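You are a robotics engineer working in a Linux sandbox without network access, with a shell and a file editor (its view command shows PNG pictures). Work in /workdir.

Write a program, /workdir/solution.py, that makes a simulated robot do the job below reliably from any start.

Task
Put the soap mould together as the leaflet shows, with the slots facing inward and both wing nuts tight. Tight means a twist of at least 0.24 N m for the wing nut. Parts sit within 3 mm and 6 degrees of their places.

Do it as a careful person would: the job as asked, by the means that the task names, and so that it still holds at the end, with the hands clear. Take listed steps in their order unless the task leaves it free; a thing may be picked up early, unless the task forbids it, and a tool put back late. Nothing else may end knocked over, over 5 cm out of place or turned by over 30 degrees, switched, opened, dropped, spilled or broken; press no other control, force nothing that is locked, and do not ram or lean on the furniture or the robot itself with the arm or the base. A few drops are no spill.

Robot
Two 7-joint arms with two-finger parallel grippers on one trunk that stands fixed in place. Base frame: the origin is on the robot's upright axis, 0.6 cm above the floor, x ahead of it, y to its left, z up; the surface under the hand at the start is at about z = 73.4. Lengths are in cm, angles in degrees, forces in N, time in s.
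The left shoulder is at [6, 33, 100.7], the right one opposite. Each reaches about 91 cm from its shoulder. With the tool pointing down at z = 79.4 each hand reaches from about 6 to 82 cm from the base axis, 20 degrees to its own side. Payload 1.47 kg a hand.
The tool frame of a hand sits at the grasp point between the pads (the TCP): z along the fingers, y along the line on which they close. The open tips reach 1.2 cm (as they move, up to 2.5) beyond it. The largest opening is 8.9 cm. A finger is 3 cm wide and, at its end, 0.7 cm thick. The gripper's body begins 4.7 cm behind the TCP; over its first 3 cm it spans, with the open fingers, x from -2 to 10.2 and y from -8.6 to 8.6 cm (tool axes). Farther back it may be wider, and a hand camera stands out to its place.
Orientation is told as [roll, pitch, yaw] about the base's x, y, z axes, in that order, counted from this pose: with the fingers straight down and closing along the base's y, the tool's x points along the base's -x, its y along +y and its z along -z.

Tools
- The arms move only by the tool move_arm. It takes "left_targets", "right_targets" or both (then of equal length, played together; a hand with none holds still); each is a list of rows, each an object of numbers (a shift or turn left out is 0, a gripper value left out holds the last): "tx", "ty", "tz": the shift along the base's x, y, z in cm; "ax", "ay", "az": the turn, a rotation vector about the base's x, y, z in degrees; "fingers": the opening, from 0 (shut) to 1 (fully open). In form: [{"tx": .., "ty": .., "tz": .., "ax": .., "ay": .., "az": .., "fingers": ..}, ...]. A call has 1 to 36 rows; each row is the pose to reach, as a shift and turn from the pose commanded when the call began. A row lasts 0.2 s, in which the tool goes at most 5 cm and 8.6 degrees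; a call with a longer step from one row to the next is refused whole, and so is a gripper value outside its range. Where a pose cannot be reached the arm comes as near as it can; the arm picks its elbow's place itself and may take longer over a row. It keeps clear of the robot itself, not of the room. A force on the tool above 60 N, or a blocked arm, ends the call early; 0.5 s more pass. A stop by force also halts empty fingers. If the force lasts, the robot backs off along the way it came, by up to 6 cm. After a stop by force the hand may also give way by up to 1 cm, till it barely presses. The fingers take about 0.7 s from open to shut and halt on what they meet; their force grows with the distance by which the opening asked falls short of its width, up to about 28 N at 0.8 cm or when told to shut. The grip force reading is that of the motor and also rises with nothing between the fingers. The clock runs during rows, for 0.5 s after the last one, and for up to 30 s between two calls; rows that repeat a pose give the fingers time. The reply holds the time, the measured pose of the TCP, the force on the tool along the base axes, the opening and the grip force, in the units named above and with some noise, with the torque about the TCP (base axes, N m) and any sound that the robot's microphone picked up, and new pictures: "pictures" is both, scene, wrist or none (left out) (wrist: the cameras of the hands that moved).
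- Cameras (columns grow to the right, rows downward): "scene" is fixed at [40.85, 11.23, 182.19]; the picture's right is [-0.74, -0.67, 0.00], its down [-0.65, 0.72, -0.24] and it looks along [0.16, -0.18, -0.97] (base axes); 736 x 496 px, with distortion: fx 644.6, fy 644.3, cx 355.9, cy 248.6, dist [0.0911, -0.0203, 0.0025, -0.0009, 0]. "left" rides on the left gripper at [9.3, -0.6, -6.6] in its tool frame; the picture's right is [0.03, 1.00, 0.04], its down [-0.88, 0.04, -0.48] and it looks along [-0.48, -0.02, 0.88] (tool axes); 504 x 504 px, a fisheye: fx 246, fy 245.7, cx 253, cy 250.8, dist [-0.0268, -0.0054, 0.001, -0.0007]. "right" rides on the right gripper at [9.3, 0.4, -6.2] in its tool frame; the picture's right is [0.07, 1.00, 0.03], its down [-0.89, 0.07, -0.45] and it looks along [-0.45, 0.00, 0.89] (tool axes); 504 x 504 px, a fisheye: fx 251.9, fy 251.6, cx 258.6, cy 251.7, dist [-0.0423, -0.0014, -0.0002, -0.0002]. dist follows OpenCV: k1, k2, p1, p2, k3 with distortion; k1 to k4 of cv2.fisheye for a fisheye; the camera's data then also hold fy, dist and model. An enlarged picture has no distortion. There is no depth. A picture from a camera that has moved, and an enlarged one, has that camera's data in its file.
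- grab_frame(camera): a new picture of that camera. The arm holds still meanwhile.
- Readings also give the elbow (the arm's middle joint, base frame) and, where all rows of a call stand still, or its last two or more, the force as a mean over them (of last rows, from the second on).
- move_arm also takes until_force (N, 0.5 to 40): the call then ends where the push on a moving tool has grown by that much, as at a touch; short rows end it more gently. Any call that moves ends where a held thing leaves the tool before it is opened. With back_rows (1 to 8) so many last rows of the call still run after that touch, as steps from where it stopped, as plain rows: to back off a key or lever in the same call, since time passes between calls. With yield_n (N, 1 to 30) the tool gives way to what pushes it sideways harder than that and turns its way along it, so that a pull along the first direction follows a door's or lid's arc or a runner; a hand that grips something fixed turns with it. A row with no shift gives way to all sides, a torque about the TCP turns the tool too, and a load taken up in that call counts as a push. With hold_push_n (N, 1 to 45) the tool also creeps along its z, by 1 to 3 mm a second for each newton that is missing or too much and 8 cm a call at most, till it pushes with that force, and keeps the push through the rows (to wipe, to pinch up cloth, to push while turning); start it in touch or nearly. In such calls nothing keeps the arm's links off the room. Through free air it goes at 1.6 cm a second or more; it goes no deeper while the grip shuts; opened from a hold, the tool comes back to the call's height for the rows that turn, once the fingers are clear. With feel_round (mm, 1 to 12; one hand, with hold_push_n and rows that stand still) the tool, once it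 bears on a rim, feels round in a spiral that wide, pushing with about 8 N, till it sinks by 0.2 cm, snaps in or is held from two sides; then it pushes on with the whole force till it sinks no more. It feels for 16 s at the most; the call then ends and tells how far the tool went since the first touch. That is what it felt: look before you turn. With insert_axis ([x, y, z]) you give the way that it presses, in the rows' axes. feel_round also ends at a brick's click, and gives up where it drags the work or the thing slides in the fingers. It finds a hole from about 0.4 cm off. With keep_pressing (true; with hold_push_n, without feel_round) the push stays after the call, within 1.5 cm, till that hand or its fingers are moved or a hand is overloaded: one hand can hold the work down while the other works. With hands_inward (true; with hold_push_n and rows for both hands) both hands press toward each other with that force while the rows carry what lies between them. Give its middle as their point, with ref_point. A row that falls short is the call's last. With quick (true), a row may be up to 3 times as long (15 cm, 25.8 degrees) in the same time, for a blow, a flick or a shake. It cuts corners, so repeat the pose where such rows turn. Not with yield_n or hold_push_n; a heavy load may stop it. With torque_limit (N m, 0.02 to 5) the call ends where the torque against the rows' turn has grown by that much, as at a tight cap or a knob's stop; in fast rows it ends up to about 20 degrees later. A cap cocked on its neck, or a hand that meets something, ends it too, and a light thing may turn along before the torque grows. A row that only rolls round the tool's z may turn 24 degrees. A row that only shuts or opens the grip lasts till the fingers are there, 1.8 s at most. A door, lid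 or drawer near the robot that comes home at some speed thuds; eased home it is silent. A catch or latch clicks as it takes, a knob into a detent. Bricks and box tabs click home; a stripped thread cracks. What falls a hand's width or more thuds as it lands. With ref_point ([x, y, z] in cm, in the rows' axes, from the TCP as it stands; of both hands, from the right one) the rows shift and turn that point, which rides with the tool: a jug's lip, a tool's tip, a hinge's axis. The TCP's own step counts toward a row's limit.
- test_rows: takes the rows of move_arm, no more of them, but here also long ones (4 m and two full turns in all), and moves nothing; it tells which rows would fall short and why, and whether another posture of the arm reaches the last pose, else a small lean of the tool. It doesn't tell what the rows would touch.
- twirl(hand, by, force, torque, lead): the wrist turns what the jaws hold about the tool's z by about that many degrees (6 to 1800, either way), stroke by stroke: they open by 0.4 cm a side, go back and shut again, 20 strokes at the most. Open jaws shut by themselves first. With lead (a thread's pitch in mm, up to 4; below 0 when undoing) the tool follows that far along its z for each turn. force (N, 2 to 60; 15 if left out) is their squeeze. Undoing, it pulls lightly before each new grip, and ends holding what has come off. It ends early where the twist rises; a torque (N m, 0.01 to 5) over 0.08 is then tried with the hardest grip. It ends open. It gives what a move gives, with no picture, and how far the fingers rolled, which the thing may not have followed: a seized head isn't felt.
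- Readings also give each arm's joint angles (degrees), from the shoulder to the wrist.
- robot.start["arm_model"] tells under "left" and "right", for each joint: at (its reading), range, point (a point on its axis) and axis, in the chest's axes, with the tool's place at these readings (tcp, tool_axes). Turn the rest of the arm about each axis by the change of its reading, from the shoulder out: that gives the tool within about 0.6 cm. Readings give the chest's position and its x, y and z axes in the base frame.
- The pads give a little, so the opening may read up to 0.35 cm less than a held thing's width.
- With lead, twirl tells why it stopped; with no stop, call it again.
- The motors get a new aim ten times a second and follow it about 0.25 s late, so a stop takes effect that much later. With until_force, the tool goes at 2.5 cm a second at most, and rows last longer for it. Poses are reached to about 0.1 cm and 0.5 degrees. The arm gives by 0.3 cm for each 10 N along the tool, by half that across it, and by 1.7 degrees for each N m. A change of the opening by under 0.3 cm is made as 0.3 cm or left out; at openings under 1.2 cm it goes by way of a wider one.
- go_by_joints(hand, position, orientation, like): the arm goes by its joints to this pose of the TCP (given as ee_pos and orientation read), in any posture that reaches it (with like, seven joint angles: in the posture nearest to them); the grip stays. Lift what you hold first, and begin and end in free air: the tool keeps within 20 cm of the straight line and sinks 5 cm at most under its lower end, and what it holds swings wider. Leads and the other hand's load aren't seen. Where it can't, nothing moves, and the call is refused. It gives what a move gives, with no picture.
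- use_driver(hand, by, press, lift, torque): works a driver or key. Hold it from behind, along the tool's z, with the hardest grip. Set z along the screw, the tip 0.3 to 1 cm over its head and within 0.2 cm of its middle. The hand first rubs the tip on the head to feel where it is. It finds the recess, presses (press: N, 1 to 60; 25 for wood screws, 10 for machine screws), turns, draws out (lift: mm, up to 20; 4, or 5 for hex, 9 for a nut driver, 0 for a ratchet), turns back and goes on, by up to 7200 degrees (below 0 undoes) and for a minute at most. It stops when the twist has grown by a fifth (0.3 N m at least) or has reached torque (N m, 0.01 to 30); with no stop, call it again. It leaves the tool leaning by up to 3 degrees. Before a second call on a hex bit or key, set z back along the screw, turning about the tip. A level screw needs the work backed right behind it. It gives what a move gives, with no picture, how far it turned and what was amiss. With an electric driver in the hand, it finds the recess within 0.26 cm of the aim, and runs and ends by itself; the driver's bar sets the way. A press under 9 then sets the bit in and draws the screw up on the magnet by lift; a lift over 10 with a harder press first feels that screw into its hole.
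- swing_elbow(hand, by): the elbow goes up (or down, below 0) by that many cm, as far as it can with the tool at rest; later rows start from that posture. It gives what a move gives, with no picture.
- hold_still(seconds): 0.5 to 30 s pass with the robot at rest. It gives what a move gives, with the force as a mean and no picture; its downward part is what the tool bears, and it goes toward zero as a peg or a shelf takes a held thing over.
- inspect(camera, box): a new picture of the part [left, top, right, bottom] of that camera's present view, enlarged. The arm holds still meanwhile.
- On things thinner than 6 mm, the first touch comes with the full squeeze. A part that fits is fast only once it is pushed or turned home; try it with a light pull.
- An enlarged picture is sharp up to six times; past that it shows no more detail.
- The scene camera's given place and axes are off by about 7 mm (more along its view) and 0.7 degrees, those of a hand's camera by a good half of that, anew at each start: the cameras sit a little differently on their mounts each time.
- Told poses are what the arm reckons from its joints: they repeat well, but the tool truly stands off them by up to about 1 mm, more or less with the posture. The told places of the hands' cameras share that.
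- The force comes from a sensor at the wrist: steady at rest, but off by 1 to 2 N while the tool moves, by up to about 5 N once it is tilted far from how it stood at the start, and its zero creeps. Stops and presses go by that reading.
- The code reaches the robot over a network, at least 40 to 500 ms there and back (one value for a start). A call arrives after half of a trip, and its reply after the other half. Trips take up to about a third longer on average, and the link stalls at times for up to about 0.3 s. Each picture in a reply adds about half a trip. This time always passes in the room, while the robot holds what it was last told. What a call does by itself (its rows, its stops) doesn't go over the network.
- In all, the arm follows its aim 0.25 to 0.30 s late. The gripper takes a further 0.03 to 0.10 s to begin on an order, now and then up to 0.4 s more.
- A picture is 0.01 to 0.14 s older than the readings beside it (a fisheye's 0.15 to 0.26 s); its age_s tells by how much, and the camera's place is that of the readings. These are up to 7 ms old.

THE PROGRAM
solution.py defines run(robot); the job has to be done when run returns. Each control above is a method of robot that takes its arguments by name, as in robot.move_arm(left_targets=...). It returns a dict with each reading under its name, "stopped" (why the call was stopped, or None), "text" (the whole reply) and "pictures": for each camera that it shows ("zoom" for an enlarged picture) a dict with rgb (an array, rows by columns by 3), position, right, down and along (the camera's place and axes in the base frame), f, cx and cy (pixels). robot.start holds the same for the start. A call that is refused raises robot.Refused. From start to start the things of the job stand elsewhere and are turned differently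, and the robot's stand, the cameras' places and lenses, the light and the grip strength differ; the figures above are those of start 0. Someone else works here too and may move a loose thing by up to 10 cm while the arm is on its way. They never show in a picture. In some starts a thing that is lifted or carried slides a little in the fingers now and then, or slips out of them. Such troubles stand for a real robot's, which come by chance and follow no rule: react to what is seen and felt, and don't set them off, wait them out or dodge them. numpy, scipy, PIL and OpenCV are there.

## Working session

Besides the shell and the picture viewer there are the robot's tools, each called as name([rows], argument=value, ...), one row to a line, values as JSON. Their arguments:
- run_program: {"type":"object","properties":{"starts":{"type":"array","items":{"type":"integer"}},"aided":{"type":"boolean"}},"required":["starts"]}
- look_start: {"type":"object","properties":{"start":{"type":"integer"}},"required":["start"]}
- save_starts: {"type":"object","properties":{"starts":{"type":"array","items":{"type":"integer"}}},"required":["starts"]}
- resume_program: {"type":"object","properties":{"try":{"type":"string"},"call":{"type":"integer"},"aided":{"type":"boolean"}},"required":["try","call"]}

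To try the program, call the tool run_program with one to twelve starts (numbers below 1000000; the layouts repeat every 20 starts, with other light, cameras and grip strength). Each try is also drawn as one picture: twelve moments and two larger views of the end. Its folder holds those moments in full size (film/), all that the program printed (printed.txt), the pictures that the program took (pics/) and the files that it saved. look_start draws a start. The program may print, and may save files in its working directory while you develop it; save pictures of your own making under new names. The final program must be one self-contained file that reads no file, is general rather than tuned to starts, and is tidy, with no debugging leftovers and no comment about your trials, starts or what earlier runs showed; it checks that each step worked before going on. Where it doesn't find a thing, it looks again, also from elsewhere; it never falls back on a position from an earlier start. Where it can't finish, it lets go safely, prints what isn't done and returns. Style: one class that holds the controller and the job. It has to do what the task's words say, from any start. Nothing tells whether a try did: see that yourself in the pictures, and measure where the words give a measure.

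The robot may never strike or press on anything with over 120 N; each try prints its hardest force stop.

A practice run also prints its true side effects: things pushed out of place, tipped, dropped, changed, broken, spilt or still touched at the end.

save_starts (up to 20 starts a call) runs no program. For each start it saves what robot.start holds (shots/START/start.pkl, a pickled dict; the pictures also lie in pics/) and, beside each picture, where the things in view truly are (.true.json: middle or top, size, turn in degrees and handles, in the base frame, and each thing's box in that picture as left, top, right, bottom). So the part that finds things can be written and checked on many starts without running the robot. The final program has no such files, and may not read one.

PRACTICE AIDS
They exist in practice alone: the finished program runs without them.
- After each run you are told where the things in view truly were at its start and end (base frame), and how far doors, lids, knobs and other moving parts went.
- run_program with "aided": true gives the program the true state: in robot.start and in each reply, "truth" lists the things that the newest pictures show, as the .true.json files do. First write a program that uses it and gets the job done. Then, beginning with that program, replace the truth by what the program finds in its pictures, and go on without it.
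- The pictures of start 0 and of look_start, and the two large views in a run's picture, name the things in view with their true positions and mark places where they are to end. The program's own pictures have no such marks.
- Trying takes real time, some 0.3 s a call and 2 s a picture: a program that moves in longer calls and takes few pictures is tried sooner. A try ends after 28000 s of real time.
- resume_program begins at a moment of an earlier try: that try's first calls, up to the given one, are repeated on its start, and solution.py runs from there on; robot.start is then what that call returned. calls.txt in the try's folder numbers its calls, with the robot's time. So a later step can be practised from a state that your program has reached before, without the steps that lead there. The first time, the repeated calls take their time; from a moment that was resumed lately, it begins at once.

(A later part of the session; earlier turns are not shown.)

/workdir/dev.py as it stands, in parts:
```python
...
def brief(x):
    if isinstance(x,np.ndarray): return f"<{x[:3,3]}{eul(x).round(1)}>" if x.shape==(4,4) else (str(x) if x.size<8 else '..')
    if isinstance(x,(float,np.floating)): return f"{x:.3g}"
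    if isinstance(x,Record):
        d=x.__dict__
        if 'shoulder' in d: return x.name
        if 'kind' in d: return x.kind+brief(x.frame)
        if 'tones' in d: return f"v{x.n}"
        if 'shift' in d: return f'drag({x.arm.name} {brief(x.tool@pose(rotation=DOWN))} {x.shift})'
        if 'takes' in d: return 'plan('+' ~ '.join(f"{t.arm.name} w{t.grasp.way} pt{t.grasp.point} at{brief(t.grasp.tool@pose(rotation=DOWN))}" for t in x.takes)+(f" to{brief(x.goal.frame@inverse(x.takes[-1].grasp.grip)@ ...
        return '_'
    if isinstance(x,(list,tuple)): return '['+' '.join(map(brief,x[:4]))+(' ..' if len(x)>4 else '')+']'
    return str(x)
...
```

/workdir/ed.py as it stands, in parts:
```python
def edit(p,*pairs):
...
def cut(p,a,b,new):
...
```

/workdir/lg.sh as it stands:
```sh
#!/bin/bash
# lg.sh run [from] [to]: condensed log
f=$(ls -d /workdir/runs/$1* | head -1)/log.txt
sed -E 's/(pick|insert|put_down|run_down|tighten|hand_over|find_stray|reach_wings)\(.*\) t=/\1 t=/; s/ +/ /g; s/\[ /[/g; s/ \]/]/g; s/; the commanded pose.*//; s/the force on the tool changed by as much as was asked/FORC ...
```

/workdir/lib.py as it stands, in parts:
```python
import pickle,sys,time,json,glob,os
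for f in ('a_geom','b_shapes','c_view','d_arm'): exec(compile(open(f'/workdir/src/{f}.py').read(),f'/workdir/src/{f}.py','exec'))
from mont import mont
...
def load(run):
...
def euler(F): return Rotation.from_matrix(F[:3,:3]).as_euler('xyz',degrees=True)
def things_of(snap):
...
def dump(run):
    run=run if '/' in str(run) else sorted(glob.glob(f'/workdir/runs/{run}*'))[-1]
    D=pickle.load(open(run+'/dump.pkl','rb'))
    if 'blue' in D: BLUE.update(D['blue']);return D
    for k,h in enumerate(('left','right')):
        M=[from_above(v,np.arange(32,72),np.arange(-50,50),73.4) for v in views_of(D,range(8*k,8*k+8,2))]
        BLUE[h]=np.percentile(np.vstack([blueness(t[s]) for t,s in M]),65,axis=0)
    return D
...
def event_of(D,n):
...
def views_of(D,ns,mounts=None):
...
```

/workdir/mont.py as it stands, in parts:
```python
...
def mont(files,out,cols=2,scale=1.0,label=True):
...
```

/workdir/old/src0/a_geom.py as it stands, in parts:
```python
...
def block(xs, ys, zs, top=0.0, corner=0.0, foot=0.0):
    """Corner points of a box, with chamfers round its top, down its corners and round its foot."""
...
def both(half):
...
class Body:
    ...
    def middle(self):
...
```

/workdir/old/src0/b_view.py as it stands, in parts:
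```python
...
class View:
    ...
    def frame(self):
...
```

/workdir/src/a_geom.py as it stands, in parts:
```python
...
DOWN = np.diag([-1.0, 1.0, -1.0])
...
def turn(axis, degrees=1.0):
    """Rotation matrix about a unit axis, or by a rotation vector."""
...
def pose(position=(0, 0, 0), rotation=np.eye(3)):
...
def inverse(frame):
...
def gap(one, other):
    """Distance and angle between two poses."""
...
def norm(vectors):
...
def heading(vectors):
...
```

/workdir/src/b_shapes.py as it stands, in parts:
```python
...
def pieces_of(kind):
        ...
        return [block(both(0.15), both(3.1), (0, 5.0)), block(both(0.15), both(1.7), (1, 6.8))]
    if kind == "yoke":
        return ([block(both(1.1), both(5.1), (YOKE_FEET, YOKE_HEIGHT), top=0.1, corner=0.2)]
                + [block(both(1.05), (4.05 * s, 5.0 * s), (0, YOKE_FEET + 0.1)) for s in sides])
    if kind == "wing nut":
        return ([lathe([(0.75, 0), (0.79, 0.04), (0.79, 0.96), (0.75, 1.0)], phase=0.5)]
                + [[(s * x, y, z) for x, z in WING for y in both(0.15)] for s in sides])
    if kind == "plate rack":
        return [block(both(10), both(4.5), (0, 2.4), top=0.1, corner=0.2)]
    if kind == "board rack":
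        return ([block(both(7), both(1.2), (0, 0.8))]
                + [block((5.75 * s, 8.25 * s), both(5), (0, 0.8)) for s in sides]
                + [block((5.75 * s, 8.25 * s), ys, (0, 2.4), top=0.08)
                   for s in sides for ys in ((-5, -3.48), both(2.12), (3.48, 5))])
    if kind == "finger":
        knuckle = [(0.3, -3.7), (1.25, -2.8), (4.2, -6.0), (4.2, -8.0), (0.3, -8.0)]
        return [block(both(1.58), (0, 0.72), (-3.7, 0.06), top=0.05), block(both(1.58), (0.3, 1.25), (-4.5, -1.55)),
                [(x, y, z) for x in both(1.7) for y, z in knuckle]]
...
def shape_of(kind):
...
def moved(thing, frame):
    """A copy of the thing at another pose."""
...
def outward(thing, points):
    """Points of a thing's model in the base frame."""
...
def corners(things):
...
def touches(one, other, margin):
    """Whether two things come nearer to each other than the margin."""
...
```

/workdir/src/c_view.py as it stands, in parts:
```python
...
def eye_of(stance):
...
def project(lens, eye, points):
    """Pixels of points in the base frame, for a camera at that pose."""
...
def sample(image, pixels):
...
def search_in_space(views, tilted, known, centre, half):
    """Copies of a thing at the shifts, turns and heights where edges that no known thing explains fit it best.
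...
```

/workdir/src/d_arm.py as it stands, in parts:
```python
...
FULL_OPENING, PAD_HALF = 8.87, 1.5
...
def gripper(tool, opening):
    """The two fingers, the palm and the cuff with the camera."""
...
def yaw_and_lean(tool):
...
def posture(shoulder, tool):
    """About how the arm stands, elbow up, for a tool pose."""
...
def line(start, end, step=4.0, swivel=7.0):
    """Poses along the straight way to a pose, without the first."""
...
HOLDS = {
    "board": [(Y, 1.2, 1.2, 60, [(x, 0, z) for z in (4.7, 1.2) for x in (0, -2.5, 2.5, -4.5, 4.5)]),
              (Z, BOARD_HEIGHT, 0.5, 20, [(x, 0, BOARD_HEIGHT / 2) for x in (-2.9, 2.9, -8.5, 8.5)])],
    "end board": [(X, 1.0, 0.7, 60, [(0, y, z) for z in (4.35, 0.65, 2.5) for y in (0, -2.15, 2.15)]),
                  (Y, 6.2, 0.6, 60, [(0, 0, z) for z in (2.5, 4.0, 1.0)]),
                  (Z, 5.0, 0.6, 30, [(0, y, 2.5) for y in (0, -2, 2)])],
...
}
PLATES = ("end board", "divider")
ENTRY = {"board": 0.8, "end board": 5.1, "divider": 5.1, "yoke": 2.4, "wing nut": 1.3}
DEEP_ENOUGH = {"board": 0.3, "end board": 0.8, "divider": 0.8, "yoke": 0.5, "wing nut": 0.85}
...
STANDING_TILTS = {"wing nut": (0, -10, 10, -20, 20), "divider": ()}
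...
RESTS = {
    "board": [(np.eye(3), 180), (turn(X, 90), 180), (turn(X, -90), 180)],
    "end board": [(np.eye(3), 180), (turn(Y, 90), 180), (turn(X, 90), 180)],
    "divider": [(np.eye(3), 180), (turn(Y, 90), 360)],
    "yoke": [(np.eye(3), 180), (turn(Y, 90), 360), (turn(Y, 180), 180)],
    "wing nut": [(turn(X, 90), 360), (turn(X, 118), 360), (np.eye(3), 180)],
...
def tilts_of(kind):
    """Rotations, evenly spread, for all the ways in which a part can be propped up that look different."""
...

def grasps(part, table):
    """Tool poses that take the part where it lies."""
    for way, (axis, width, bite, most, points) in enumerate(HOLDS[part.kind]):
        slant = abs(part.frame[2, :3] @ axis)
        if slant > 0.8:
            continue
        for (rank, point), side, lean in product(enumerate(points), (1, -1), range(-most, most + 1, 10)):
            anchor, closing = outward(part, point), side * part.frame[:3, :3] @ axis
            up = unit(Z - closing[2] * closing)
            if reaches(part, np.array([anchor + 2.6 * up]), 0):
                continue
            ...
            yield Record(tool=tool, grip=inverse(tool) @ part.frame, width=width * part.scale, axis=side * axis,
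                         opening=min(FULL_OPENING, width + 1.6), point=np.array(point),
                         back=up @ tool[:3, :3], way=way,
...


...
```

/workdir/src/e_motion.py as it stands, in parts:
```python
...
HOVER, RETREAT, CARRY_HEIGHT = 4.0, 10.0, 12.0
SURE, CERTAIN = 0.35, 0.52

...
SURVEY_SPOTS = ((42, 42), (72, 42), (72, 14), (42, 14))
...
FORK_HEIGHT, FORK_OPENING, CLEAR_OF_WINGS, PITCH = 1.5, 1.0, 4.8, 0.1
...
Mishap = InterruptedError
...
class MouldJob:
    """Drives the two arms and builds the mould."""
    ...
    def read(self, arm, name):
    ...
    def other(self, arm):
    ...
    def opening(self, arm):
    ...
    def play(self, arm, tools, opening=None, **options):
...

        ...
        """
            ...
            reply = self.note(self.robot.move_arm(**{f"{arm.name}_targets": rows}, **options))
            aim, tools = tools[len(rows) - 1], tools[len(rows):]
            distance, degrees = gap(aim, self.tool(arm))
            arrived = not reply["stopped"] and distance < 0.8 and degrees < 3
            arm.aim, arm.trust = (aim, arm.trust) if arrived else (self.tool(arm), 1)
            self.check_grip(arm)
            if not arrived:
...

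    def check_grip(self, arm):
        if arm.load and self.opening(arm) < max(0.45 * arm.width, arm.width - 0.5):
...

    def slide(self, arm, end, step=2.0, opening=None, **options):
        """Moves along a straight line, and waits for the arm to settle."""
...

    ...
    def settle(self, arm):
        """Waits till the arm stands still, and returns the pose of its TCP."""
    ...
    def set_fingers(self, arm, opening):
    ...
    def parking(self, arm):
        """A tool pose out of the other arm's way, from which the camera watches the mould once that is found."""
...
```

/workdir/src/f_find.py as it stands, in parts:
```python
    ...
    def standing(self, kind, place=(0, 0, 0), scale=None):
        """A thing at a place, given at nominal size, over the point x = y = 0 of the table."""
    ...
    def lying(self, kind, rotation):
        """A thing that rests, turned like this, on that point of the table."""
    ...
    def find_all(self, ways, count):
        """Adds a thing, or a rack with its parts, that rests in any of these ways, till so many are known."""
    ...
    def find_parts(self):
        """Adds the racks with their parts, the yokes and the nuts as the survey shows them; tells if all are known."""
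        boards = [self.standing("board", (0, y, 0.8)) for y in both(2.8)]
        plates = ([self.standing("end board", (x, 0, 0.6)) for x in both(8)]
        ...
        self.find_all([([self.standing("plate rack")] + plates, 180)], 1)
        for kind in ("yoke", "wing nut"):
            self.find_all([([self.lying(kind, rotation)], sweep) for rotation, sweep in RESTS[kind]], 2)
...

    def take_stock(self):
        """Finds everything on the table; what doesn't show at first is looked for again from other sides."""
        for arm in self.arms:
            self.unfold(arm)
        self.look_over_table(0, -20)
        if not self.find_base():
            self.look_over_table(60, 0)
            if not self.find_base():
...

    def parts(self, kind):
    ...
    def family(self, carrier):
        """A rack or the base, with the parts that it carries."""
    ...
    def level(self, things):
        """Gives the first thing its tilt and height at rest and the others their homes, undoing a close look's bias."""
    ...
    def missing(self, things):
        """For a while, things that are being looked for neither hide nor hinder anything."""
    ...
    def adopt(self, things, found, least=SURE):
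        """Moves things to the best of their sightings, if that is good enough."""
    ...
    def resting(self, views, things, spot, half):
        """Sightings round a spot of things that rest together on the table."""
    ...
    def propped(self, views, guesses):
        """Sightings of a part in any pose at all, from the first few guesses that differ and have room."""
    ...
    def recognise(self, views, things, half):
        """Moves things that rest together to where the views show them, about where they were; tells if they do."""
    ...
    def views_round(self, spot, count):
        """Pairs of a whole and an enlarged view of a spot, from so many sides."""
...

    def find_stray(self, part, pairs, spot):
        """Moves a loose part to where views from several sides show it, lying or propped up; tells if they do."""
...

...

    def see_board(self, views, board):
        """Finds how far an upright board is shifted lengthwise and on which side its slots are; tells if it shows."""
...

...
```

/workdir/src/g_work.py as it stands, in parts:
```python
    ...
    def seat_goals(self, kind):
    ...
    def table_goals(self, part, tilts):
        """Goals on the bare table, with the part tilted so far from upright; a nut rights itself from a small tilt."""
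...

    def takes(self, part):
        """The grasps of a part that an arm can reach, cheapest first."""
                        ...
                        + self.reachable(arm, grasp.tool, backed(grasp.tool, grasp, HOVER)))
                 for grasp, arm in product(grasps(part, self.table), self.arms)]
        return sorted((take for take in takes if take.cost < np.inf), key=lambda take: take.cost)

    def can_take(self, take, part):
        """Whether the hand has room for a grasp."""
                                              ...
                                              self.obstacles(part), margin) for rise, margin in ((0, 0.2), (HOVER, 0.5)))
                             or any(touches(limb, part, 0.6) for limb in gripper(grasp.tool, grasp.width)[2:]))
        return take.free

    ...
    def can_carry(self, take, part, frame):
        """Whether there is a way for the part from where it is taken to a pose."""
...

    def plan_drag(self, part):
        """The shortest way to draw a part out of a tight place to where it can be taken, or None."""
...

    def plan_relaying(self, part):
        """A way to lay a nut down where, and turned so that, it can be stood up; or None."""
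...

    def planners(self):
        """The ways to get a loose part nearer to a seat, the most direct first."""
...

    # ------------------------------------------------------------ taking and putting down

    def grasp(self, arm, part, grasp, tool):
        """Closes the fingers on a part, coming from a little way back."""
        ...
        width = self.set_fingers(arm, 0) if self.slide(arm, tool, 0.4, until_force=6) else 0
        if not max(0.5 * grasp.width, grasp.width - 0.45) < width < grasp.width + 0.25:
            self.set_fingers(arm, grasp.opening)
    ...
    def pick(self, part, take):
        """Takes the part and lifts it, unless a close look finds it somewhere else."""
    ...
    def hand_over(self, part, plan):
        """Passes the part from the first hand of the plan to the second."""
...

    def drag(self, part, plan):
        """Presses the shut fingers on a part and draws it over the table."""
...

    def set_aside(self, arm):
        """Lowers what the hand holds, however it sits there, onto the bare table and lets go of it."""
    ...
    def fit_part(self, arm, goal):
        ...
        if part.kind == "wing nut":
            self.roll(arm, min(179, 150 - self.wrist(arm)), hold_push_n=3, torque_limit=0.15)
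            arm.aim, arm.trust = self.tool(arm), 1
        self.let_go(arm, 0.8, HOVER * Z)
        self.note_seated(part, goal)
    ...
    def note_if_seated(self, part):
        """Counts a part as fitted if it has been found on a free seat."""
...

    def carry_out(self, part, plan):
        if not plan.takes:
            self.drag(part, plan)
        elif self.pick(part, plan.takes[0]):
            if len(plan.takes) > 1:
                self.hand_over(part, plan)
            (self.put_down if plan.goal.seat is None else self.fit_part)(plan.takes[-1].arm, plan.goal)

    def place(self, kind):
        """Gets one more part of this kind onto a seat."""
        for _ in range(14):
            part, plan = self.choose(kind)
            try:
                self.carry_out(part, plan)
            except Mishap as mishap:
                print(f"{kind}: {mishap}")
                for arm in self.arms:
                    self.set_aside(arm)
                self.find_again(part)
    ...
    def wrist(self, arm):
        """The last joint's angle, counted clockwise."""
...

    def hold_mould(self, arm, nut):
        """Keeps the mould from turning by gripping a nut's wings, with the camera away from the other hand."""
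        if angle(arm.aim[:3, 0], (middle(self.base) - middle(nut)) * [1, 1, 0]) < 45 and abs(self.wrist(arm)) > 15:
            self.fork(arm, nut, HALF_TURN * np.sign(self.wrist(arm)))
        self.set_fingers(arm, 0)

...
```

```bash
cd /workdir && sed -n '592,612p' runs/023_start19/calls.txt | cut -c1-220; ./lg.sh 023_start19 250 282 120; ./lg.sh 023_start19 | grep -n -A14 "place(yoke" | cut -c1-170 | head -40
```

```text
592 1223.7 s move_arm
593 1225.1 s move_arm
594 1227.5 s move_arm
595 1228.8 s move_arm
596 1230.2 s move_arm
597 1231.6 s move_arm
598 1232.6 s move_arm
599 1233.9 s move_arm
600 1235.2 s hold_still
601 1236.9 s move_arm
602 1238.7 s move_arm
603 1240.5 s move_arm
604 1242.3 s move_arm
605 1244.1 s move_arm
606 1245.8 s move_arm
607 1247.7 s move_arm
608 1249.5 s move_arm
609 1251.3 s move_arm
610 1252.5 s move_arm
611 1254.5 s move_arm
612 1255.8 s move_arm
250: run_down t=1145 call=552
251: set_fingers -> 1.01 
252: set_fingers -> 4.81 
253: set_fingers -> 1.05 
254: set_fingers -> 4.83 
255: set_fingers -> 1.05 
256: set_fingers -> 4.83 
257: set_fingers -> .97 
258: set_fingers -> 4.83 
259: set_fingers -> 1.05 
260: set_fingers -> 4.83 
261: set_fingers -> .92 
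262: set_fingers -> 4.83 
263: set_fingers -> 1.05 
264: set_fingers -> 4.77 
265: set_fingers -> .97 
266: set_fingers -> 4.83 
267: set_fingers -> .92 
268: set_fingers -> 4.83 
269: set_fingers -> 1.05 
270: set_fingers -> 4.77 
271: set_fingers -> .92 
272: ! 596 stopped in row 3 (right hand): the torque grew by the amount asked
273: play short <[59.43 -7.46 86.56][-. . 115.]> at <[59.42 -7.44 86.55][. .1 -96.7]> [.4 .5 -.3] [9.9 30.4 19. 94.4 -11
274: tighten t=1230 call=596
275: set_fingers -> 4.83 
276: set_fingers -> 1.07 
277: ! 601 stopped in row 1 (right hand): the force on the tool passed its limit at 60 N (the readings are from after th
278: play short <[59.46 -7.48 86.57][.1 . -86.9]> at <[59.49 -7.52 86.58][.1 .3 -86.9]> [.5 -.4 -.1] [8.3 30.6 20.8 94.5
279: set_fingers -> .32 
280: ! 602 None stops so far: 1, the hardest at 60 N
281: nudge 12 j7 -49 twist -.030 other -.049 [.9 .2 -.3] [-1.2 1.4 1.7]
282: ! 603 None stops so far: 1, the hardest at 60 N
131:131: place(yoke) t=645 call=311
132-132: choose -> [yoke<[61.85 -18.33 74.18][. . 86.9]> plan(right w0 pt[. . 1.9] at<[61.85 -18.33 78.04][. . 176.9]> to<[59.41 -7.15 84.][-.1 -.3 -175.9]> seat 0 cost .
133-133: pick t=645 call=311
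134-134: saw v100 yoke 1 .68/1 moved [-.03 -.03 .05] [-.3 -.2 -.2] TRUE [-.08 .07 -.01]
135-135: set_fingers -> 2.16 
136-136: insert t=681 call=324
137-137: saw v103 base 8 .60/1 moved [-.19 -.07 -.] [.2 -. -.] TRUE [-.11 .01 .12]
138-138: saw v104 yoke 1 .53/2 moved [-.01 -.04 .02] [.2 -.7 .2] TRUE [-.06 .06 .05]
139-139: lower -> -.0184 entry 2.35 short -.20 F [-1.1 -.8 3.6] off [.05 -.01] [.14 .15 -.11]
140-140: set_fingers -> 3 
141-141: saw v106 base 9 .60/1 moved [.03 .02 -.02] [.2 . .1] TRUE [-.1 -.02 .14]
142-142: seated? [v105 v106 v107] .56 [.02 -.01 -.03] [-.5 .1 .1] TRUE [.01 -.01 -.01]
143:143: place(yoke) t=706 call=341
144-144: choose -> [yoke<[69.44 -25.34 74.2][. -.2 58.4]> plan(right w0 pt[. 1. 1.9] at<[68.32 -24.66 78.28][-.2 10. 148.4]> to<[56.24 19.85 84.22][. 9.8 -175.9]> seat 1 
145-145: pick t=706 call=341
146-146: saw v109 yoke 1 .65/1 moved [.05 -.11 .1] [-.8 -.1 -.] TRUE [-.15 .05 -.07]
147-147: set_fingers -> 2.16 
148-148: insert t=724 call=351
149-149: saw v112 base 9 .64/1 moved [.04 .01 -.04] [.4 .2 .2] TRUE [-.12 -.08 .16]
150-150: saw v113 yoke 1 .41/22 moved [-.05 -.04 -.15] [1. .8 .4] TRUE [-.15 .01 .07]
151-151: lower -> -.00112 entry 2.35 short -.20 F [.5 -.1 .9] off [.07 -.02] [.18 -.03 .22]
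152-152: set_fingers -> 3 
153-153: saw v115 base 10 .55/1 moved [-.05 -.07 -.05] [-.3 -.3 .] TRUE [-.18 -.01 .17]
154-154: seated? [v114 v115 v116] .55 [-.04 -.02 -.] [-.1 1.1 -.] TRUE [-.13 -.01 -.05]
155-155: place(wing nut) t=758 call=368
156-156: choose -> [wing nut<[41.17 -29.37 74.95][90. -. 29.1]> plan(right w0 pt[. . 1.7] at<[42.22 -31.26 77.23][-. -40. 119.2]> to<[55.02 -30.3 76.84][. 40. 120.]> seat
157-157: pick t=758 call=368
```

```bash
cd /workdir && cat > t2.py <<'E'
exec(open('/workdir/lib.py').read())
D=pickle.load(open('runs/023_start19/dump.pkl','rb'))
print(D['views'][146]['truth'][0])
for n in (106,115,121,124,130,133,140,143,144,146):
    T=D['views'][n].get('truth') or D['views'][n+1].get('truth') or []
    print(n,[(t['name'][:9],t['centre'][:2],t.get('turn') or t.get('yaw')) for t in T if 'yoke' in t['name'] or 'base' in t['name']])
E
python3 t2.py; cat mk.sh mock.py
```

```text
{'name': 'mould base', 'centre': [58.4, 6.2, 79.1], 'size': [32.3, 11.2, 9.6], 'yaw': -86.0, 'tilt': 0, 'foot_top_z': [74.3, 83.9]}
106 [('mould bas', [58.4, 6.3], -86.0), ('wooden yo', [59.5, -7.3], 94.0), ('wooden yo', [69.4, -25.3], 58.0)]
115 [('mould bas', [58.4, 6.3], -86.0), ('wooden yo', [59.5, -7.4], 94.0), ('wooden yo', [57.4, 19.9], 94.0)]
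121 []
124 [('mould bas', [58.4, 6.3], -86.0), ('wooden yo', [59.5, -7.4], 94.0), ('wooden yo', [57.4, 19.9], 94.0)]
130 [('mould bas', [58.4, 6.3], -86.0), ('wooden yo', [59.5, -7.4], 94.0), ('wooden yo', [57.4, 19.8], 94.0)]
133 [('mould bas', [58.4, 6.3], -86.0), ('wooden yo', [59.5, -7.4], 94.0), ('wooden yo', [57.4, 19.8], 94.0)]
140 [('mould bas', [58.4, 6.2], -86.0), ('wooden yo', [59.5, -7.5], 94.0), ('wooden yo', [57.4, 19.8], 94.0)]
143 [('mould bas', [58.4, 6.2], -86.0), ('wooden yo', [59.5, -7.5], 94.0), ('wooden yo', [57.4, 19.8], 94.0)]
144 [('mould bas', [58.4, 6.2], -86.0), ('wooden yo', [59.5, -7.5], 94.0), ('wooden yo', [57.4, 19.8], 94.0)]
146 [('mould bas', [58.4, 6.2], -86.0), ('wooden yo', [59.5, -7.5], 94.0), ('wooden yo', [57.4, 19.8], 94.0)]
#!/bin/bash
# mk.sh script args...: splits the args over two processes
s=$1; shift; a=(); b=(); i=0
for x in "$@"; do if ((i++%2)); then b+=($x); else a+=($x); fi; done
export OMP_NUM_THREADS=1 OPENBLAS_NUM_THREADS=1
python3 $s "${a[@]}" > v/m1.txt 2>&1 & python3 $s "${b[@]}" > v/m2.txt 2>&1; wait; cat v/m1.txt v/m2.txt
# offline stand-in: perfect arm, no vision; checks planning and control flow
exec(open('/workdir/lib.py').read())
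import traceback
def log(*a): pass
class Mock:
    class Refused(Exception): pass
    def __init__(s,n):
        s.start=pickle.load(open(f'/workdir/shots/{n}/start.pkl','rb')); s.r={k:v for k,v in s.start.items() if k!='pictures'}; s.t=0;s.calls=0;s.tw=0;s.spun=0;s.width=0.3;s.closest=99
    def put(s,h,F):
        s.r[h+'_ee_pos']=F[:3,3].tolist(); s.r[h+'_orientation']=euler(F@pose(rotation=DOWN)).tolist()
        a=getattr(s.job,h); s.r[h+'_joint angles']=[0,0,0,0,0,0,a.side*posture(a.shoulder,F).roll]
    def out(s,stop=None): s.calls+=1; return {**s.r,'stopped':stop,'t':s.t,'text':''}
    def move_arm(s,left_targets=None,right_targets=None,**o):
        h='left' if left_targets else 'right'; rows=left_targets or right_targets; a=getattr(s.job,h); F0=s.job.tool(a);prev=F0;assert len(rows)<=36
        j0=s.r[h+'_joint angles'][6];stop=None
        for r in rows:
            g=lambda *k:np.array([r.get(x,0) for x in k])
            F=pose(F0[:3,3]+g('tx','ty','tz'),turn(g('ax','ay','az'))@F0[:3,:3]);d,an=gap(prev,F)
            assert d<=5 and (an<=8.6 or (an<=24 and d<1e-3)),(d,an);prev=F;s.t+=0.2
            st=posture(a.shoulder,F); assert st.stretch<STRETCH+0.8 and abs(st.roll)<175 or s.calls<5,(st.stretch,st.roll)
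            if 'fingers' in r: s.r[h+'_opening']=max(r['fingers']*8.87,s.width if r['fingers']==0 else 0)
            b=s.job.other(a)
            if not b.parked and not(a.load or b.load):
                for m in (0,1,2,3,4):
                    if m<s.closest and any(touches(p,q,m) for p,q in product(limbs(a.shoulder,F,s.r[h+'_opening']),s.job.body(b))): s.closest=m
        if o.get('until_force')==3: F=shifted(F,.8*Z);stop='force'
        s.put(h,F); dj=-a.side*(s.r[h+'_joint angles'][6]-j0)
        if o.get('torque_limit')==SEATED_TWIST:
            s.spun+=dj
            if s.spun>400: stop='torque';s.spun=0;s.tw=0
        elif len(rows)==5 and s.r[h+'_opening']<.5 and abs(dj)<13: s.tw+=dj*.006
        s.r[h+'_torque']=[0,0,s.tw]
        return s.out(stop)
    def hold_still(s,seconds): return s.out()
    def swing_elbow(s,**k): return s.out()
KIND={'mould base':'base','slotted board':'board','end board':'end board','wooden yoke':'yoke','white divider':'divider','wing nut':'wing nut','divider rack':'plate rack','board rack':'board rack'}
def make_job(n,seed=None):
    m=Mock(n);j=m.job=MouldJob(m);T=truth(n);tb=[t for t in T if t['name']=='mould base'][0]
    j.table,j.scale=tb['foot_top_z'][0],tb['size'][0]/33;rng=np.random.default_rng(seed)
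    at=lambda t:pose((*t['centre'][:2],0),turn(Z,t['yaw']))
    def add(F,ts):
        ts=[moved(t,F@t.frame) for t in ts]
        for r in ts[1:]:
            if r.kind=='board' and rng.random()<.5: r.frame=r.frame@pose(rotation=turn(Z,180))
            r.carrier,r.home=ts[0],inverse(ts[0].frame)@r.frame
        j.things+=ts
    leaf=None
    for t in T:
        k=KIND.get(t['name'])
        if k=='board rack': add(at(t),[j.standing(k)]+[j.standing('board',(0,y,.8)) for y in both(2.8)]);rack=t
        elif k=='plate rack': add(at(t),[j.standing(k)]+[j.standing('end board',(x,0,.6)) for x in both(8)]+[j.standing('divider',(x,0,.6)) for x in(-4,0,4)])
        elif k in('base','yoke'): add(at(t),[j.standing(k)])
        elif k=='wing nut': add(at(t)@pose(rotation=turn(Z,0 if seed is None else 180*rng.integers(2))),[j.lying(k,turn(X,90))])
        elif t['name']=='leaflet': leaf=t
    if not leaf and j.parts('board rack'): leaf=dict(centre=np.add(rack['centre'],(22,-3,0)) if n not in(13,14,15,19) else (101,rack['centre'][1],0),yaw=-90,size=[43,20,27])
    if leaf:
        yaw=wrapped(leaf['yaw']+90); yaw=wrapped(yaw+180) if abs(yaw)>90 else yaw
        wedge=[(x,y,z) for x,z in((-.3,0),(.42*29.5,29.5),(22,0)) for y in both(leaf['size'][0]/2+1)]
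        j.screens=[make_thing('leaflet',pose((*leaf['centre'][:2],j.table),turn(Z,yaw))@pose((-leaf['size'][1]/2,0,0)),shape=make_shape([wedge]))]
    j.base=j.parts('base')[0];j.base.rest=pose(j.table*Z)
    xs,ys=np.arange(10,108,CHART_CELL),np.arange(-70,70,CHART_CELL)
    bare=((xs>26)[:,None]&(xs<80)[:,None]&(abs(ys)<55)[None]).astype(np.uint8)
    j.chart=Record(xs=xs,ys=ys,room=cv2.distanceTransform(bare,cv2.DIST_L2,3)*CHART_CELL,edge=np.float32([(24,-58),(24,58),(108,58),(108,-58)]))
    for a in j.arms: m.put(a.name,j.parking(a)); j.note(m.out()); a.aim=j.tool(a); a.parked=True
    m.calls=5
    j.look=lambda *a:[];j.confirm=lambda *a:True;j.see_load=lambda *a:True;j.see_mould=lambda *a:True;j.sits_right=lambda *a:True;j.take_stock=lambda:None;j.review=lambda:None
    j.recognise=lambda *a:True;j.score=lambda *a:.6
    def fa(t):
        if j.plans[-1][1].takes: raise RuntimeError('mishap')
    j.find_again=fa
    j.plans=[];choose=j.choose;grasp=j.grasp
    def c(kind):
        part,plan=choose(kind);j.plans.append((kind,plan));return part,plan
    def g(arm,part,gr,tool):
        m.width=gr.width;grasp(arm,part,gr,tool);m.width=.3
    j.choose=c;j.grasp=g
    return j
def lean(F): return angle(F[:3,2],-Z)
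def tell(k,p):
    if not p.takes: return f'D{norm(p.shift):.0f}'
    s=k[0]+'~'.join(f"{t.arm.name[0].upper()}{chr(39)*t.grasp.way}{lean(t.grasp.tool):.0f}" for t in p.takes)
    return s+('!' if p.goal is None else f">{lean(p.goal.frame@inverse(p.takes[0].grasp.grip)):.0f}" if p.goal.seat is None else '')
def story(j): return ' '.join(tell(*x) for x in j.plans)
def attempt(f):
    try: f();return ''
    except Exception as e: return repr(e)+' '+' '.join(f.name for f in traceback.extract_tb(e.__traceback__)[2:])
if __name__=='__main__':
  for n in map(int,sys.argv[1:]):
    j=make_job(n);t0=time.time();err=attempt(j.run)
    print(n,len(j.things),len(j.screens),story(j),f'cpu {time.time()-t0:.0f} calls {j.robot.calls} near {j.robot.closest}',err,flush=True)
```

```bash
cd /workdir && cat > t2.py <<'E'
exec(open('/workdir/lib.py').read())
D=dump('runs/023_start9');ims=[]
for n in (82,84,86,88):
    v=views_of(D,[n])[0];T=things_of(event_of(D,n)['after']);r=[t for t in T if t.kind=='plate rack'][0]
    xs,ys=np.arange(-11,11,.02),np.arange(-5,5,.02)
    g=np.stack(np.meshgrid(xs,ys,[2.4]),-1)[:,:,0]
    px=project(v.lens,eye_of(v.stance),outward(r,g.reshape(-1,3)).reshape(g.shape))
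    im=sample(v.bgr,px);im=cv2.convertScaleAbs(im,alpha=1.8)
    for x in range(-10,11): cv2.line(im,(int((x+11)*50),0),(int((x+11)*50),12),(0,255,0))
    for y in range(-4,5): cv2.line(im,(0,int((y+5)*50)),(12,int((y+5)*50)),(0,255,0))
    for x,w in ((-8,.6),(8,.6),(-4,.25),(0,.25),(4,.25)): cv2.rectangle(im,(int((x-w+11)*50),int((5-3.25)*50)),(int((x+w+11)*50),int((5+3.25)*50)),(0,0,255))
    ims.append(im)
mont(ims,'v/a.png',2,.7)
E
python3 t2.py
```

```text
(no output)
```

View /workdir/v/a.png

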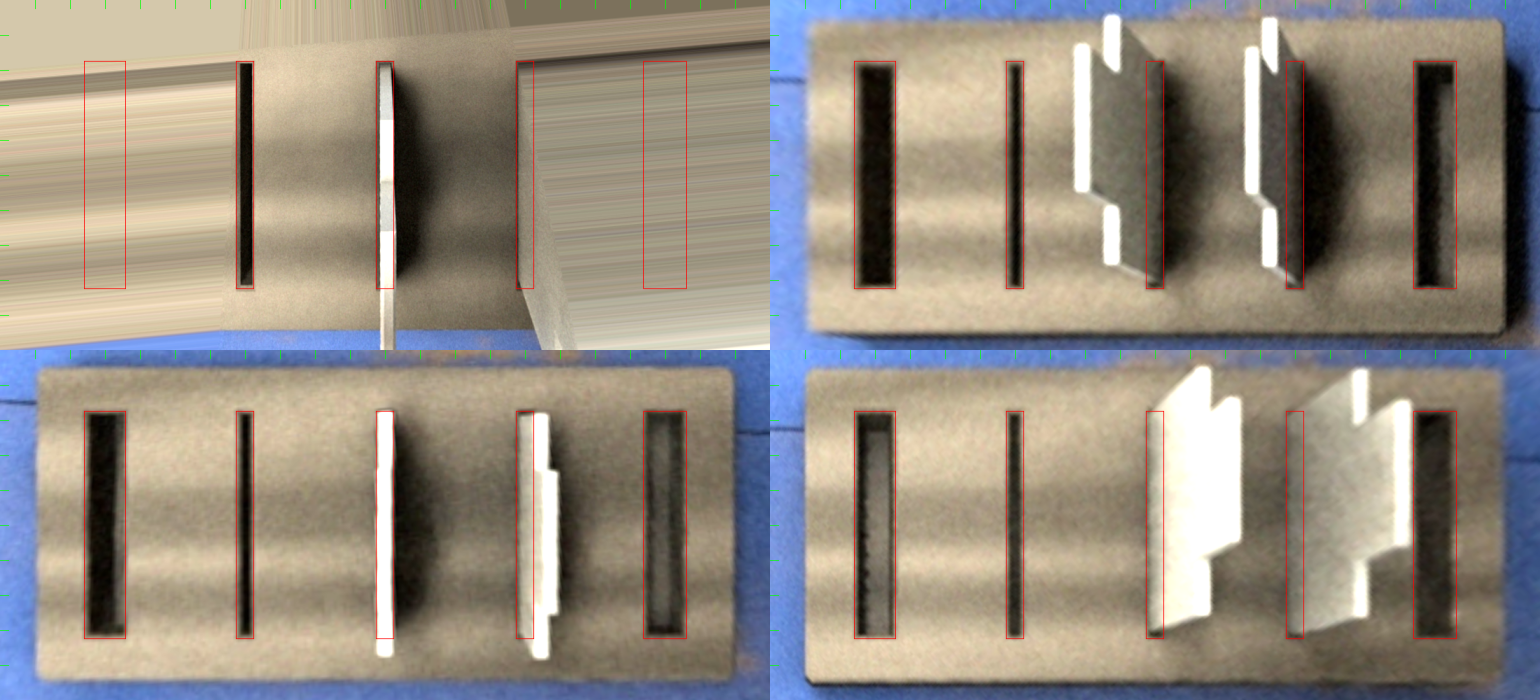

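```bash
cd /workdir && cat ed.py mock2.py && cat > e1.py <<'E'
from ed import *
edit('b_shapes',
('''        return [block(both(10), both(4.5), (0, 2.4), top=0.1, corner=0.2)]
''','''        rim = dict(zs=(0, 2.4), top=0.1, corner=0.2)
        return ([block(both(9), both(4), (0, 0.6))]
                + [block(both(10), (3.17 * s, 4.5 * s), **rim) for s in sides]
                + [block((8.55 * s, 10 * s), both(4.5), **rim) for s in sides]
                + [block(s * np.array(xs), both(4), (0, 2.4)) for s in sides for xs in ((0.2, 3.8), (4.2, 7.45))])
'''))
edit('d_arm',
('''PLATES = ("end board", "divider")
''','''# The slots of each rack, in its axes, with the parts that stand in them at first.
RACKS = {
    "board rack": [("board", (0, y, 0.8)) for y in both(2.8)],
    "plate rack": [("end board" if abs(x) == 8 else "divider", (x, 0, 0.6)) for x in (-8, 8, -4, 0, 4)],
}
PLATES = ("end board", "divider")
'''),
('''def grasps(part, table):
    """Tool poses that take the part where it lies."""
    for way, (axis, width, bite, most, points) in enumerate(HOLDS[part.kind]):
''','''def rough_holds(part):
    """Ways to pinch a part round its middle from any side, the narrowest first; it then turns between the pads."""
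    levellest = max(part.frame[:3, :3].T, key=lambda axis: norm(axis[:2]))
    axes = np.array([turn(Z, heading(levellest) + yaw) @ X @ part.frame[:3, :3] for yaw in range(0, 180, 15)])
    widths = np.ptp(axes @ part.shape.corners.T, axis=1)
    return [(axes[k], widths.min(), 3, 50, [part.shape.middle]) for k in np.argsort(widths)]


def grasps(part, table, slack=0):
    """Tool poses that take the part where it lies; with slack, rough ones for which the fingers open so much wider."""
    for way, (axis, width, bite, most, points) in enumerate(rough_holds(part) if slack else HOLDS[part.kind]):
'''),
('''opening=min(FULL_OPENING, width + 1.6), point=np.array(point),''','''opening=min(FULL_OPENING, width + 1.6 + slack), slack=slack, point=np.array(point),'''))
cut('g_work','    def plan_drag(','    def plan_relaying(','')
cut('g_work','    def drag(','    def set_aside(','')
cut('g_work','    def planners(','    # ------------------------------------------------------------ taking and','''    def plan_fetching(self, part):
        """A rough grasp by which a part can at least be brought to a handier place, or None."""
        return next((Record(takes=[take], goal=None) for slack in (2, 6) for take in self.takes(part, slack)
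                     if self.can_take(take, part) and self.can_carry(take, part, self.parking(take.arm) @ take.grasp.grip)),
                    None)

    def choose(self, kind):
        """A loose part and the most direct plan for it; one that has strayed from its rack comes first."""
        loose = sorted((part for part in self.parts(kind) if part.seat is None), key=lambda part: middle(part)[0])
        planners = [lambda part: self.plan(part, self.seat_goals(kind)),
                    lambda part: self.plan(part, self.table_goals(part, STANDING_TILTS.get(kind, (0,)))),
                    self.plan_handover, self.plan_relaying, self.plan_fetching]
        for racked, planner, part in product((False, True), planners, loose):
            plan = racked == bool(part.carrier) and planner(part)
            if plan:
                return part, plan
        raise RuntimeError(f"no {kind} can be taken")

''')
cut('g_work','    def carry_out(','    def place(','''    def carry_out(self, part, plan):
        if not self.pick(part, plan.takes[0]):
            return
        if len(plan.takes) > 1:
            self.hand_over(part, plan)
        if plan.goal is None:
            self.recover(part)
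        else:
            (self.put_down if plan.goal.seat is None else self.fit_part)(plan.takes[-1].arm, plan.goal)

    def recover(self, part):
        """Empties the hands and finds out where the part has come to rest."""
        for arm in self.arms:
            self.set_aside(arm)
        self.find_again(part)
        self.note_if_seated(part)

''')
edit('g_work',
('''                for arm in self.arms:
                    self.set_aside(arm)
                self.find_again(part)
                self.note_if_seated(part)
            if part.seat''','''                self.recover(part)
            if part.seat'''),
('def takes(self, part):','def takes(self, part, slack=0):'),
('grasps(part, self.table), self.arms)]','grasps(part, self.table, slack), self.arms)]'),
('''                             or any(touches(limb, part, 0.6) for limb in gripper(grasp.tool, grasp.width)[2:]))''',
 '''                             or any(touches(limb, part, 0.5) for limb in gripper(grasp.tool, grasp.opening)))'''),
('''        if not max(0.5 * grasp.width, grasp.width - 0.45) < width < grasp.width + 0.25:''',
 '''        if not max(0.15, grasp.width - 0.45 - grasp.slack) < width < grasp.width + 0.25 + grasp.slack:'''),
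('''    def hold_mould(self''','''    def grip_wings(self, arm):
        """Shuts the fingers from the fork by steps, so as not to jolt the mould."""
        for share in (2 / 3, 1 / 3, 0):
            self.set_fingers(arm, share * FORK_OPENING)

    def hold_mould(self'''),
('''np.sign(self.wrist(arm)))
        self.set_fingers(arm, 0)''','''np.sign(self.wrist(arm)))
        self.grip_wings(arm)'''),
('''self.wrist(arm)
        self.set_fingers(arm, 0)
        while''','''self.wrist(arm)
        self.grip_wings(arm)
        while'''))
cut('f_find','        boards = [self.standing("board"','        for kind in ("yoke", "wing nut"):','''        for rack, slots in RACKS.items():
            self.find_all([([self.standing(rack)] + [self.standing(*slot) for slot in slots], 180)], 1)
        for board in self.parts("board"):
            self.see_board([view for station in self.survey for view in station.views], board)
''')
cut('f_find','    def find_stray(','    def see_board(','''    def berths(self, part):
        """Copies of a part in the racks' slots and on its seats."""
        frames = [rack.frame @ pose(np.multiply(place, self.scale)) for kind, slots in RACKS.items()
                  for rack in self.parts(kind) for _, place in slots if part.kind in dict(slots)]
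        return [moved(part, frame) for frame in frames + [goal.frame for goal in self.seat_goals(part.kind)]]

    def find_stray(self, part, spot):
        """Moves a loose part to where views from round a spot show it, lying or propped up; tells if they do."""
        pairs = self.views_round(spot, 3) if part.kind in RESTS else []
        if not pairs:
            return False
        wide, close = map(list, zip(*pairs))
        views = wide * (part.kind == "board") + close
        with self.missing([part]):
            for thing in [thing for thing in self.things if thing.kind not in RESTS and norm(middle(thing) - spot) < 25]:
                self.recognise(wide + close, self.family(thing), 6)
            found = self.resting(views, [part], spot, 15) + self.propped(views, self.berths(part))
            if not any(each.score > CERTAIN for each in found):
                tilted = [self.lying(part.kind, rotation) for rotation in tilts_of(part.kind)]
                guesses = search_in_space(views[:len(pairs)], tilted, self.things, spot, 12)[:600]
                found += self.propped(views, [each.things[0] for each in found] + guesses)
        return self.adopt([part], found, LIKELY)

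    def find_again(self, thing):
        """Looks for a thing that is not where it was: round there, all over the table, and on the racks and the base."""
        things = self.family(thing.carrier or thing)
        was = np.r_[middle(things[0])[:2], self.table]
        if self.find_stray(things[0], was):
            return
        spots = [np.array([x, y * side, self.table]) for x, y in SURVEY_SPOTS for side in (-1, 1)]
        for spot in sorted([was] + spots, key=lambda spot: norm(spot - was)):
            with self.missing(things):
                found = [each for pair in self.views_round(spot, 1) for each in self.resting(pair, things, spot, 20)]
            if self.adopt(things, found, LIKELY):
                return
        spots = [outward(other, (x, 0, 0)) for other in self.things if other.kind not in RESTS for x in both(8)]
        if not any(self.find_stray(things[0], spot) for spot in sorted(spots, key=lambda spot: norm(spot - was))):
            raise RuntimeError(f"a {thing.kind} is not in sight")

''')
edit('e_motion',('SURE, CERTAIN = 0.35, 0.52','SURE, LIKELY, CERTAIN = 0.35, 0.42, 0.52'))
E
python3 e1.py; sed -n 1,102p src/a_geom.py | grep -A2 '^def \|^import\|^from' | grep -v '^--' | head -90
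```

```text
def edit(p,*pairs):
    p='/workdir/src/'+p+'.py' if '.' not in p else p
    s=open(p).read()
    for a,b in pairs:
        assert s.count(a)==1,(p,a,s.count(a))
        s=s.replace(a,b)
    open(p,'w').write(s)
def cut(p,a,b,new):
    p='/workdir/src/'+p+'.py' if '.' not in p else p
    s=open(p).read();i=s.index(a);j=s.index(b,i) if b else len(s)
    open(p,'w').write(s[:i]+new+s[j:])
# random drop poses
__name__='x';exec(open('/workdir/mock.py').read())
import io,contextlib
np.set_printoptions(precision=0)
for arg in sys.argv[1:]:
    kind,way,count=arg.split(':');kind=kind.replace('_',' ');out=[]
    for seed in range(int(count)):
        rng=np.random.default_rng(seed);n=[0,1,2,4,6,7,8,9,10,11,12,13,14,15,16,17,18,19][seed%18]
        j=make_job(n,seed)
        for k in SEATS:
            for part in j.parts(k)[:None if k!=kind else -1]:
                g=j.seat_goals(k)[0];part.frame=g.frame;j.note_seated(part,g)
            if k==kind: break
        part=j.parts(kind)[-1];src=middle(part);part.carrier=None
        while True:
            p=src+(middle(j.base)-src)*rng.random()+rng.normal(0,4,3)
            F=pose((*p[:2],0),turn(Z,rng.uniform(0,360)))@j.lying(kind,RESTS[kind][int(way)][0]).frame
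            if not any(touches(moved(part,F),o,0.3) for o in j.obstacles(part)) and p[0]>26: break
        part.frame=part.rest=F;t0=time.time()
        def fa(t): raise RuntimeError('mishap')
        s=io.StringIO()
        with contextlib.redirect_stdout(s): err=attempt(lambda:j.place(kind))
        if 'can be taken' in err:
            from collections import Counter
            T=j.takes(part);err=f'none {middle(part)[:2]} {euler(part.frame)[2]:.0f} '+str(len(T))+str(dict(Counter(m.kind[:2]+'-'+o.kind for t in T for o in j.obstacles(part) for m in gripper(t.grasp.tool,t.grasp.opening) if touches(m,o,.2)))).replace("'",'')
        out.append(story(j)+(f' [{seed} {err[:60]} {s.getvalue().strip()[:60]}]' if err else '')+(f' {time.time()-t0:.0f}s' if time.time()-t0>8 else ''))
    print(arg,' | '.join(out),flush=True)
from contextlib import contextmanager, suppress
from functools import lru_cache
from itertools import islice, product
from types import SimpleNamespace as Record

import cv2
import numpy as np
from scipy.ndimage import gaussian_filter1d, maximum_filter
from scipy.spatial import ConvexHull
from scipy.spatial.transform import Rotation

X, Y, Z = np.eye(3)
def turn(axis, degrees=1.0):
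    """Rotation matrix about a unit axis, or by a rotation vector."""
    return cv2.Rodrigues(np.radians(np.asarray(axis, float) * degrees))[0]
def rotvec(rotation):
    return Rotation.from_matrix(rotation).as_rotvec(degrees=True)

def pose(position=(0, 0, 0), rotation=np.eye(3)):
    matrix = np.eye(4)
    matrix[:3, :3], matrix[:3, 3] = rotation, position
def inverse(frame):
    return pose(-frame[:3, :3].T @ frame[:3, 3], frame[:3, :3].T)

def carry(frame, points):
    """Points of a frame in its parent's axes."""
    return np.asarray(points, float) @ frame[:3, :3].T + frame[:3, 3]
def shifted(frame, shift):
    """The pose, shifted along its parent's axes."""
    return pose(frame[:3, 3] + shift, frame[:3, :3])
def nudged(frame, step):
    """The pose after a step (shift and rotation vector) in its own axes."""
    return frame @ pose(step[:3], turn(step[3:]))
def between(one, other, share):
    """The pose so far along the way from one pose to the other."""
    step = inverse(one) @ other
def gap(one, other):
    """Distance and angle between two poses."""
    cosine = (np.trace(one[:3, :3].T @ other[:3, :3]) - 1) / 2
def norm(vectors):
    return np.sqrt(np.square(vectors).sum(-1))

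def unit(vectors):
    return vectors / np.maximum(norm(vectors), 1e-12)[..., None]

def heading(vectors):
    return np.degrees(np.arctan2(vectors[..., 1], vectors[..., 0]))

def angle(one, other):
    return np.degrees(np.arccos(np.clip(unit(one) @ unit(other), -1, 1)))

def swing(one, other):
    """The shortest rotation vector that takes one direction to the other."""
    return unit(np.cross(one, other)) * angle(one, other)
def footprint(frame):
    """The pose's place and turn as seen from above."""
    return pose((*frame[:2, 3], 0), turn(Z, heading(frame[:3, 0])))
def wrapped(degrees):
    return (degrees + 180) % 360 - 180

def without(things, *left_out):
    return [thing for thing in things if not any(thing is other for other in left_out)]
```

```bash
cd /workdir && cat > e1.py <<'E'
from ed import *
edit('e_motion',
('''            aim, tools = tools[len(rows) - 1], tools[len(rows):]
            distance, degrees = gap(aim, self.tool(arm))
''','''            way, tools = tools[:len(rows)], tools[len(rows):]
            distance, degrees = gap(way[-1], self.tool(arm))
'''),
('''(aim, arm.trust) if arrived else (self.tool(arm), 1)
            self.check_grip(arm)''','''(way[-1], arm.trust) if arrived else (self.tool(arm), 1)
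            self.check_grip(arm, way)'''))
cut('e_motion','    def check_grip(','    def slide(','''    def check_grip(self, arm, way):
        """Notices a part that has twisted or slipped out; the arm stops about three rows of its way after that."""
        part = arm.load
        if part and self.opening(arm) < max(0.45 * arm.width, arm.width - 0.5):
            tool = self.settle(arm)
            arm.width = self.opening(arm)
            if arm.width < 0.13:
                row = np.argmin([gap(tool, each)[0] for each in way])
                arm.load, part.frame = None, way[max(0, row - 3)] @ arm.grip
            raise Mishap("it twisted in the fingers" if arm.load else "it slipped out of the fingers")

''')
edit('mock.py',("""        if j.plans[-1][1].takes: raise RuntimeError('mishap')""","""        if j.plans[-1][1].goal: raise RuntimeError('mishap')
        j.level([t])"""),("""    if not p.takes: return f'D{norm(p.shift):.0f}'\n""",""),("{chr(39)*t.grasp.way}","{chr(39)*min(3,t.grasp.way)}"))
edit('dev.py',(",'drag'",",'recover'"),("""        if 'shift' in d: return f'drag({x.arm.name} {brief(x.tool@pose(rotation=DOWN))} {x.shift})'\n""",""))
E
python3 e1.py
cat > replay.py <<'E'
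# offline helpers: a job from a run's state; find_stray on recorded views
exec(open('/workdir/lib.py').read())
def job_at(run,call=None):
    run=sorted(glob.glob(f'/workdir/runs/{run}'))[0]
    calls=sorted(int(f.split('_')[-1][:-4]) for f in glob.glob(run+'/state_*.pkl'))
    call=max(c for c in calls if call is None or c<=call)
    j=MouldJob.__new__(MouldJob);j.__dict__.update(pickle.load(open(f'{run}/state_{call}.pkl','rb')))
    for t in j.things: t.shape=shape_of(t.kind)
    return j
def restore(j,snap,part=None):
    for t,(k,F,s,seat) in zip(j.things,snap):
        t.frame,t.seat=F.copy(),seat
    for t in j.things:
        if t.kind in RESTS:
            racks=[r for r in j.things if t.kind in dict(RACKS.get(r.kind,[])) and abs(t.frame[2,3]-j.table-.7)<.3 and norm(middle(t)-middle(r))<10]
            t.carrier=j.base if t.seat is not None else racks[0] if racks and t is not part else None
            if t.carrier: t.home=inverse(t.carrier.frame)@t.frame
def strays(run):
    D=dump('runs/'+run)
    for e in D['events']:
        if e['name']=='find_stray' and e['views'][1]>e['views'][0]: yield D,e
def replay(run,D,e,kind=None):
    j=job_at(run);restore(j,e['before']);V=views_of(D,range(*e['views']))
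    if 'arg' in e: part=j.things[e['arg']]
    else:
        c=np.mean([v.stance.told[:3,3]+v.stance.told[:3,2]*30 for v in V[1::2]],0)
        part=min((t for t in j.things if t.kind in RESTS and t.carrier is None),key=lambda t:norm((middle(t)-c)[:2]))
    part.carrier=part.seat=None
    j.views_round=lambda *a:[V[k:k+2] for k in range(0,len(V),2)]
    adopt=j.adopt;S=[]
    def a(things,found,*r): S[:]=sorted(found,key=lambda f:-f.score);return adopt(things,found,*r)
    j.adopt=a;t0=time.time();ok=j.find_stray(part,e.get('spot',np.r_[middle(part)[:2],j.table]))
    T=[t for n in range(*e['views']) for t in D['views'][n].get('truth') or [] if t['name'][-4:]==part.kind[-4:] and (part.kind!='board' or 'slot' in t['name']) and(part.kind!='end board' or 'end' in t['name'])]
    t=min(T,key=lambda t:norm(t['centre']-middle(part))) if T else None
    print(run,e['views'],part.kind,ok,np.round([s.score for s in S[:4]],2),middle(part).round(1),euler(part.frame).round(),t and ((t['centre']-middle(part)).round(1),t['tilt']),f'{time.time()-t0:.0f}s',flush=True)
    return j,part,V,S
if __name__=='__main__':
    for run in sys.argv[1:]:
        for D,e in islice(strays(run),int(os.environ.get('N',9))): replay(run,D,e)
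E
N=1 ./mk.sh replay.py 023_start2 023_start5 023_start9 023_start3; ./mk.sh replay.py 023_start8
cat > t2.py <<'E'
__name__='x';exec(open('/workdir/replay.py').read())
for run,kind in (('023_start13','yoke'),('023_start13','wing nut'),('023_start14','wing nut')):
    j=job_at(run)
    for part in j.parts(kind):
      if part.seat is None:
        t0=time.time();p=j.plan_fetching(part)
        if p: g=p.takes[0].grasp;print(kind,middle(part),p.takes[0].arm.name,g.way,g.opening,g.width,yaw_and_lean(g.tool),posture(p.takes[0].arm.shoulder,g.tool).stretch,time.time()-t0)
        else: print(kind,None)
    print([(s.kind,s.frame[:3,3],euler(s.frame)[2],s.shape.high) for s in j.screens])
E
python3 t2.py
```

```text
yoke [84.982 -8.566 74.627] right 1 5.8011952277871774 2.1957719108972458 (np.float64(159.73422337650604), array([-13.855, -37.524,   0.   ])) 64.27490546698057 0.21257829666137695
[('leaflet', array([75.25 , 23.5  , 73.434]), np.float64(-0.7161599454704088), array([22.   , 21.002, 29.5  ])), ('wall', array([65.75 , 75.5  , 73.434]), np.float64(0.0), array([50., 29., 80.]))]
wing nut [ 51.803 -19.791  74.206] right 0 5.760516936209701 2.1551938427179396 (np.float64(118.04660796575973), array([ 0., -0.,  0.])) 40.076681377877264 0.21058320999145508
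wing nut [76.867 -4.839 74.205] right 3 5.76030180036219 2.1549792369233116 (np.float64(167.54039792295814), array([ -4.315, -19.529,   0.   ])) 62.17284057980364 0.2139301300048828
[('leaflet', array([75.25 , 23.5  , 73.434]), np.float64(-0.7161599454704088), array([22.   , 21.002, 29.5  ])), ('wall', array([65.75 , 75.5  , 73.434]), np.float64(0.0), array([50., 29., 80.]))]
wing nut [ 85.241 -23.012  74.559] right 0 5.838708322134597 2.202952804939315 (np.float64(163.35077884129112), array([ -8.595, -28.742,   0.   ])) 62.11171774331917 0.2053229808807373
[('leaflet', array([89.5  ,  3.5  , 73.816]), np.float64(-8.325650330426837), array([22.   , 21.718, 29.5  ])), ('wall', array([76.   , 67.5  , 73.816]), np.float64(-2.7263109683990474), array([50., 29., 80.]))]
```

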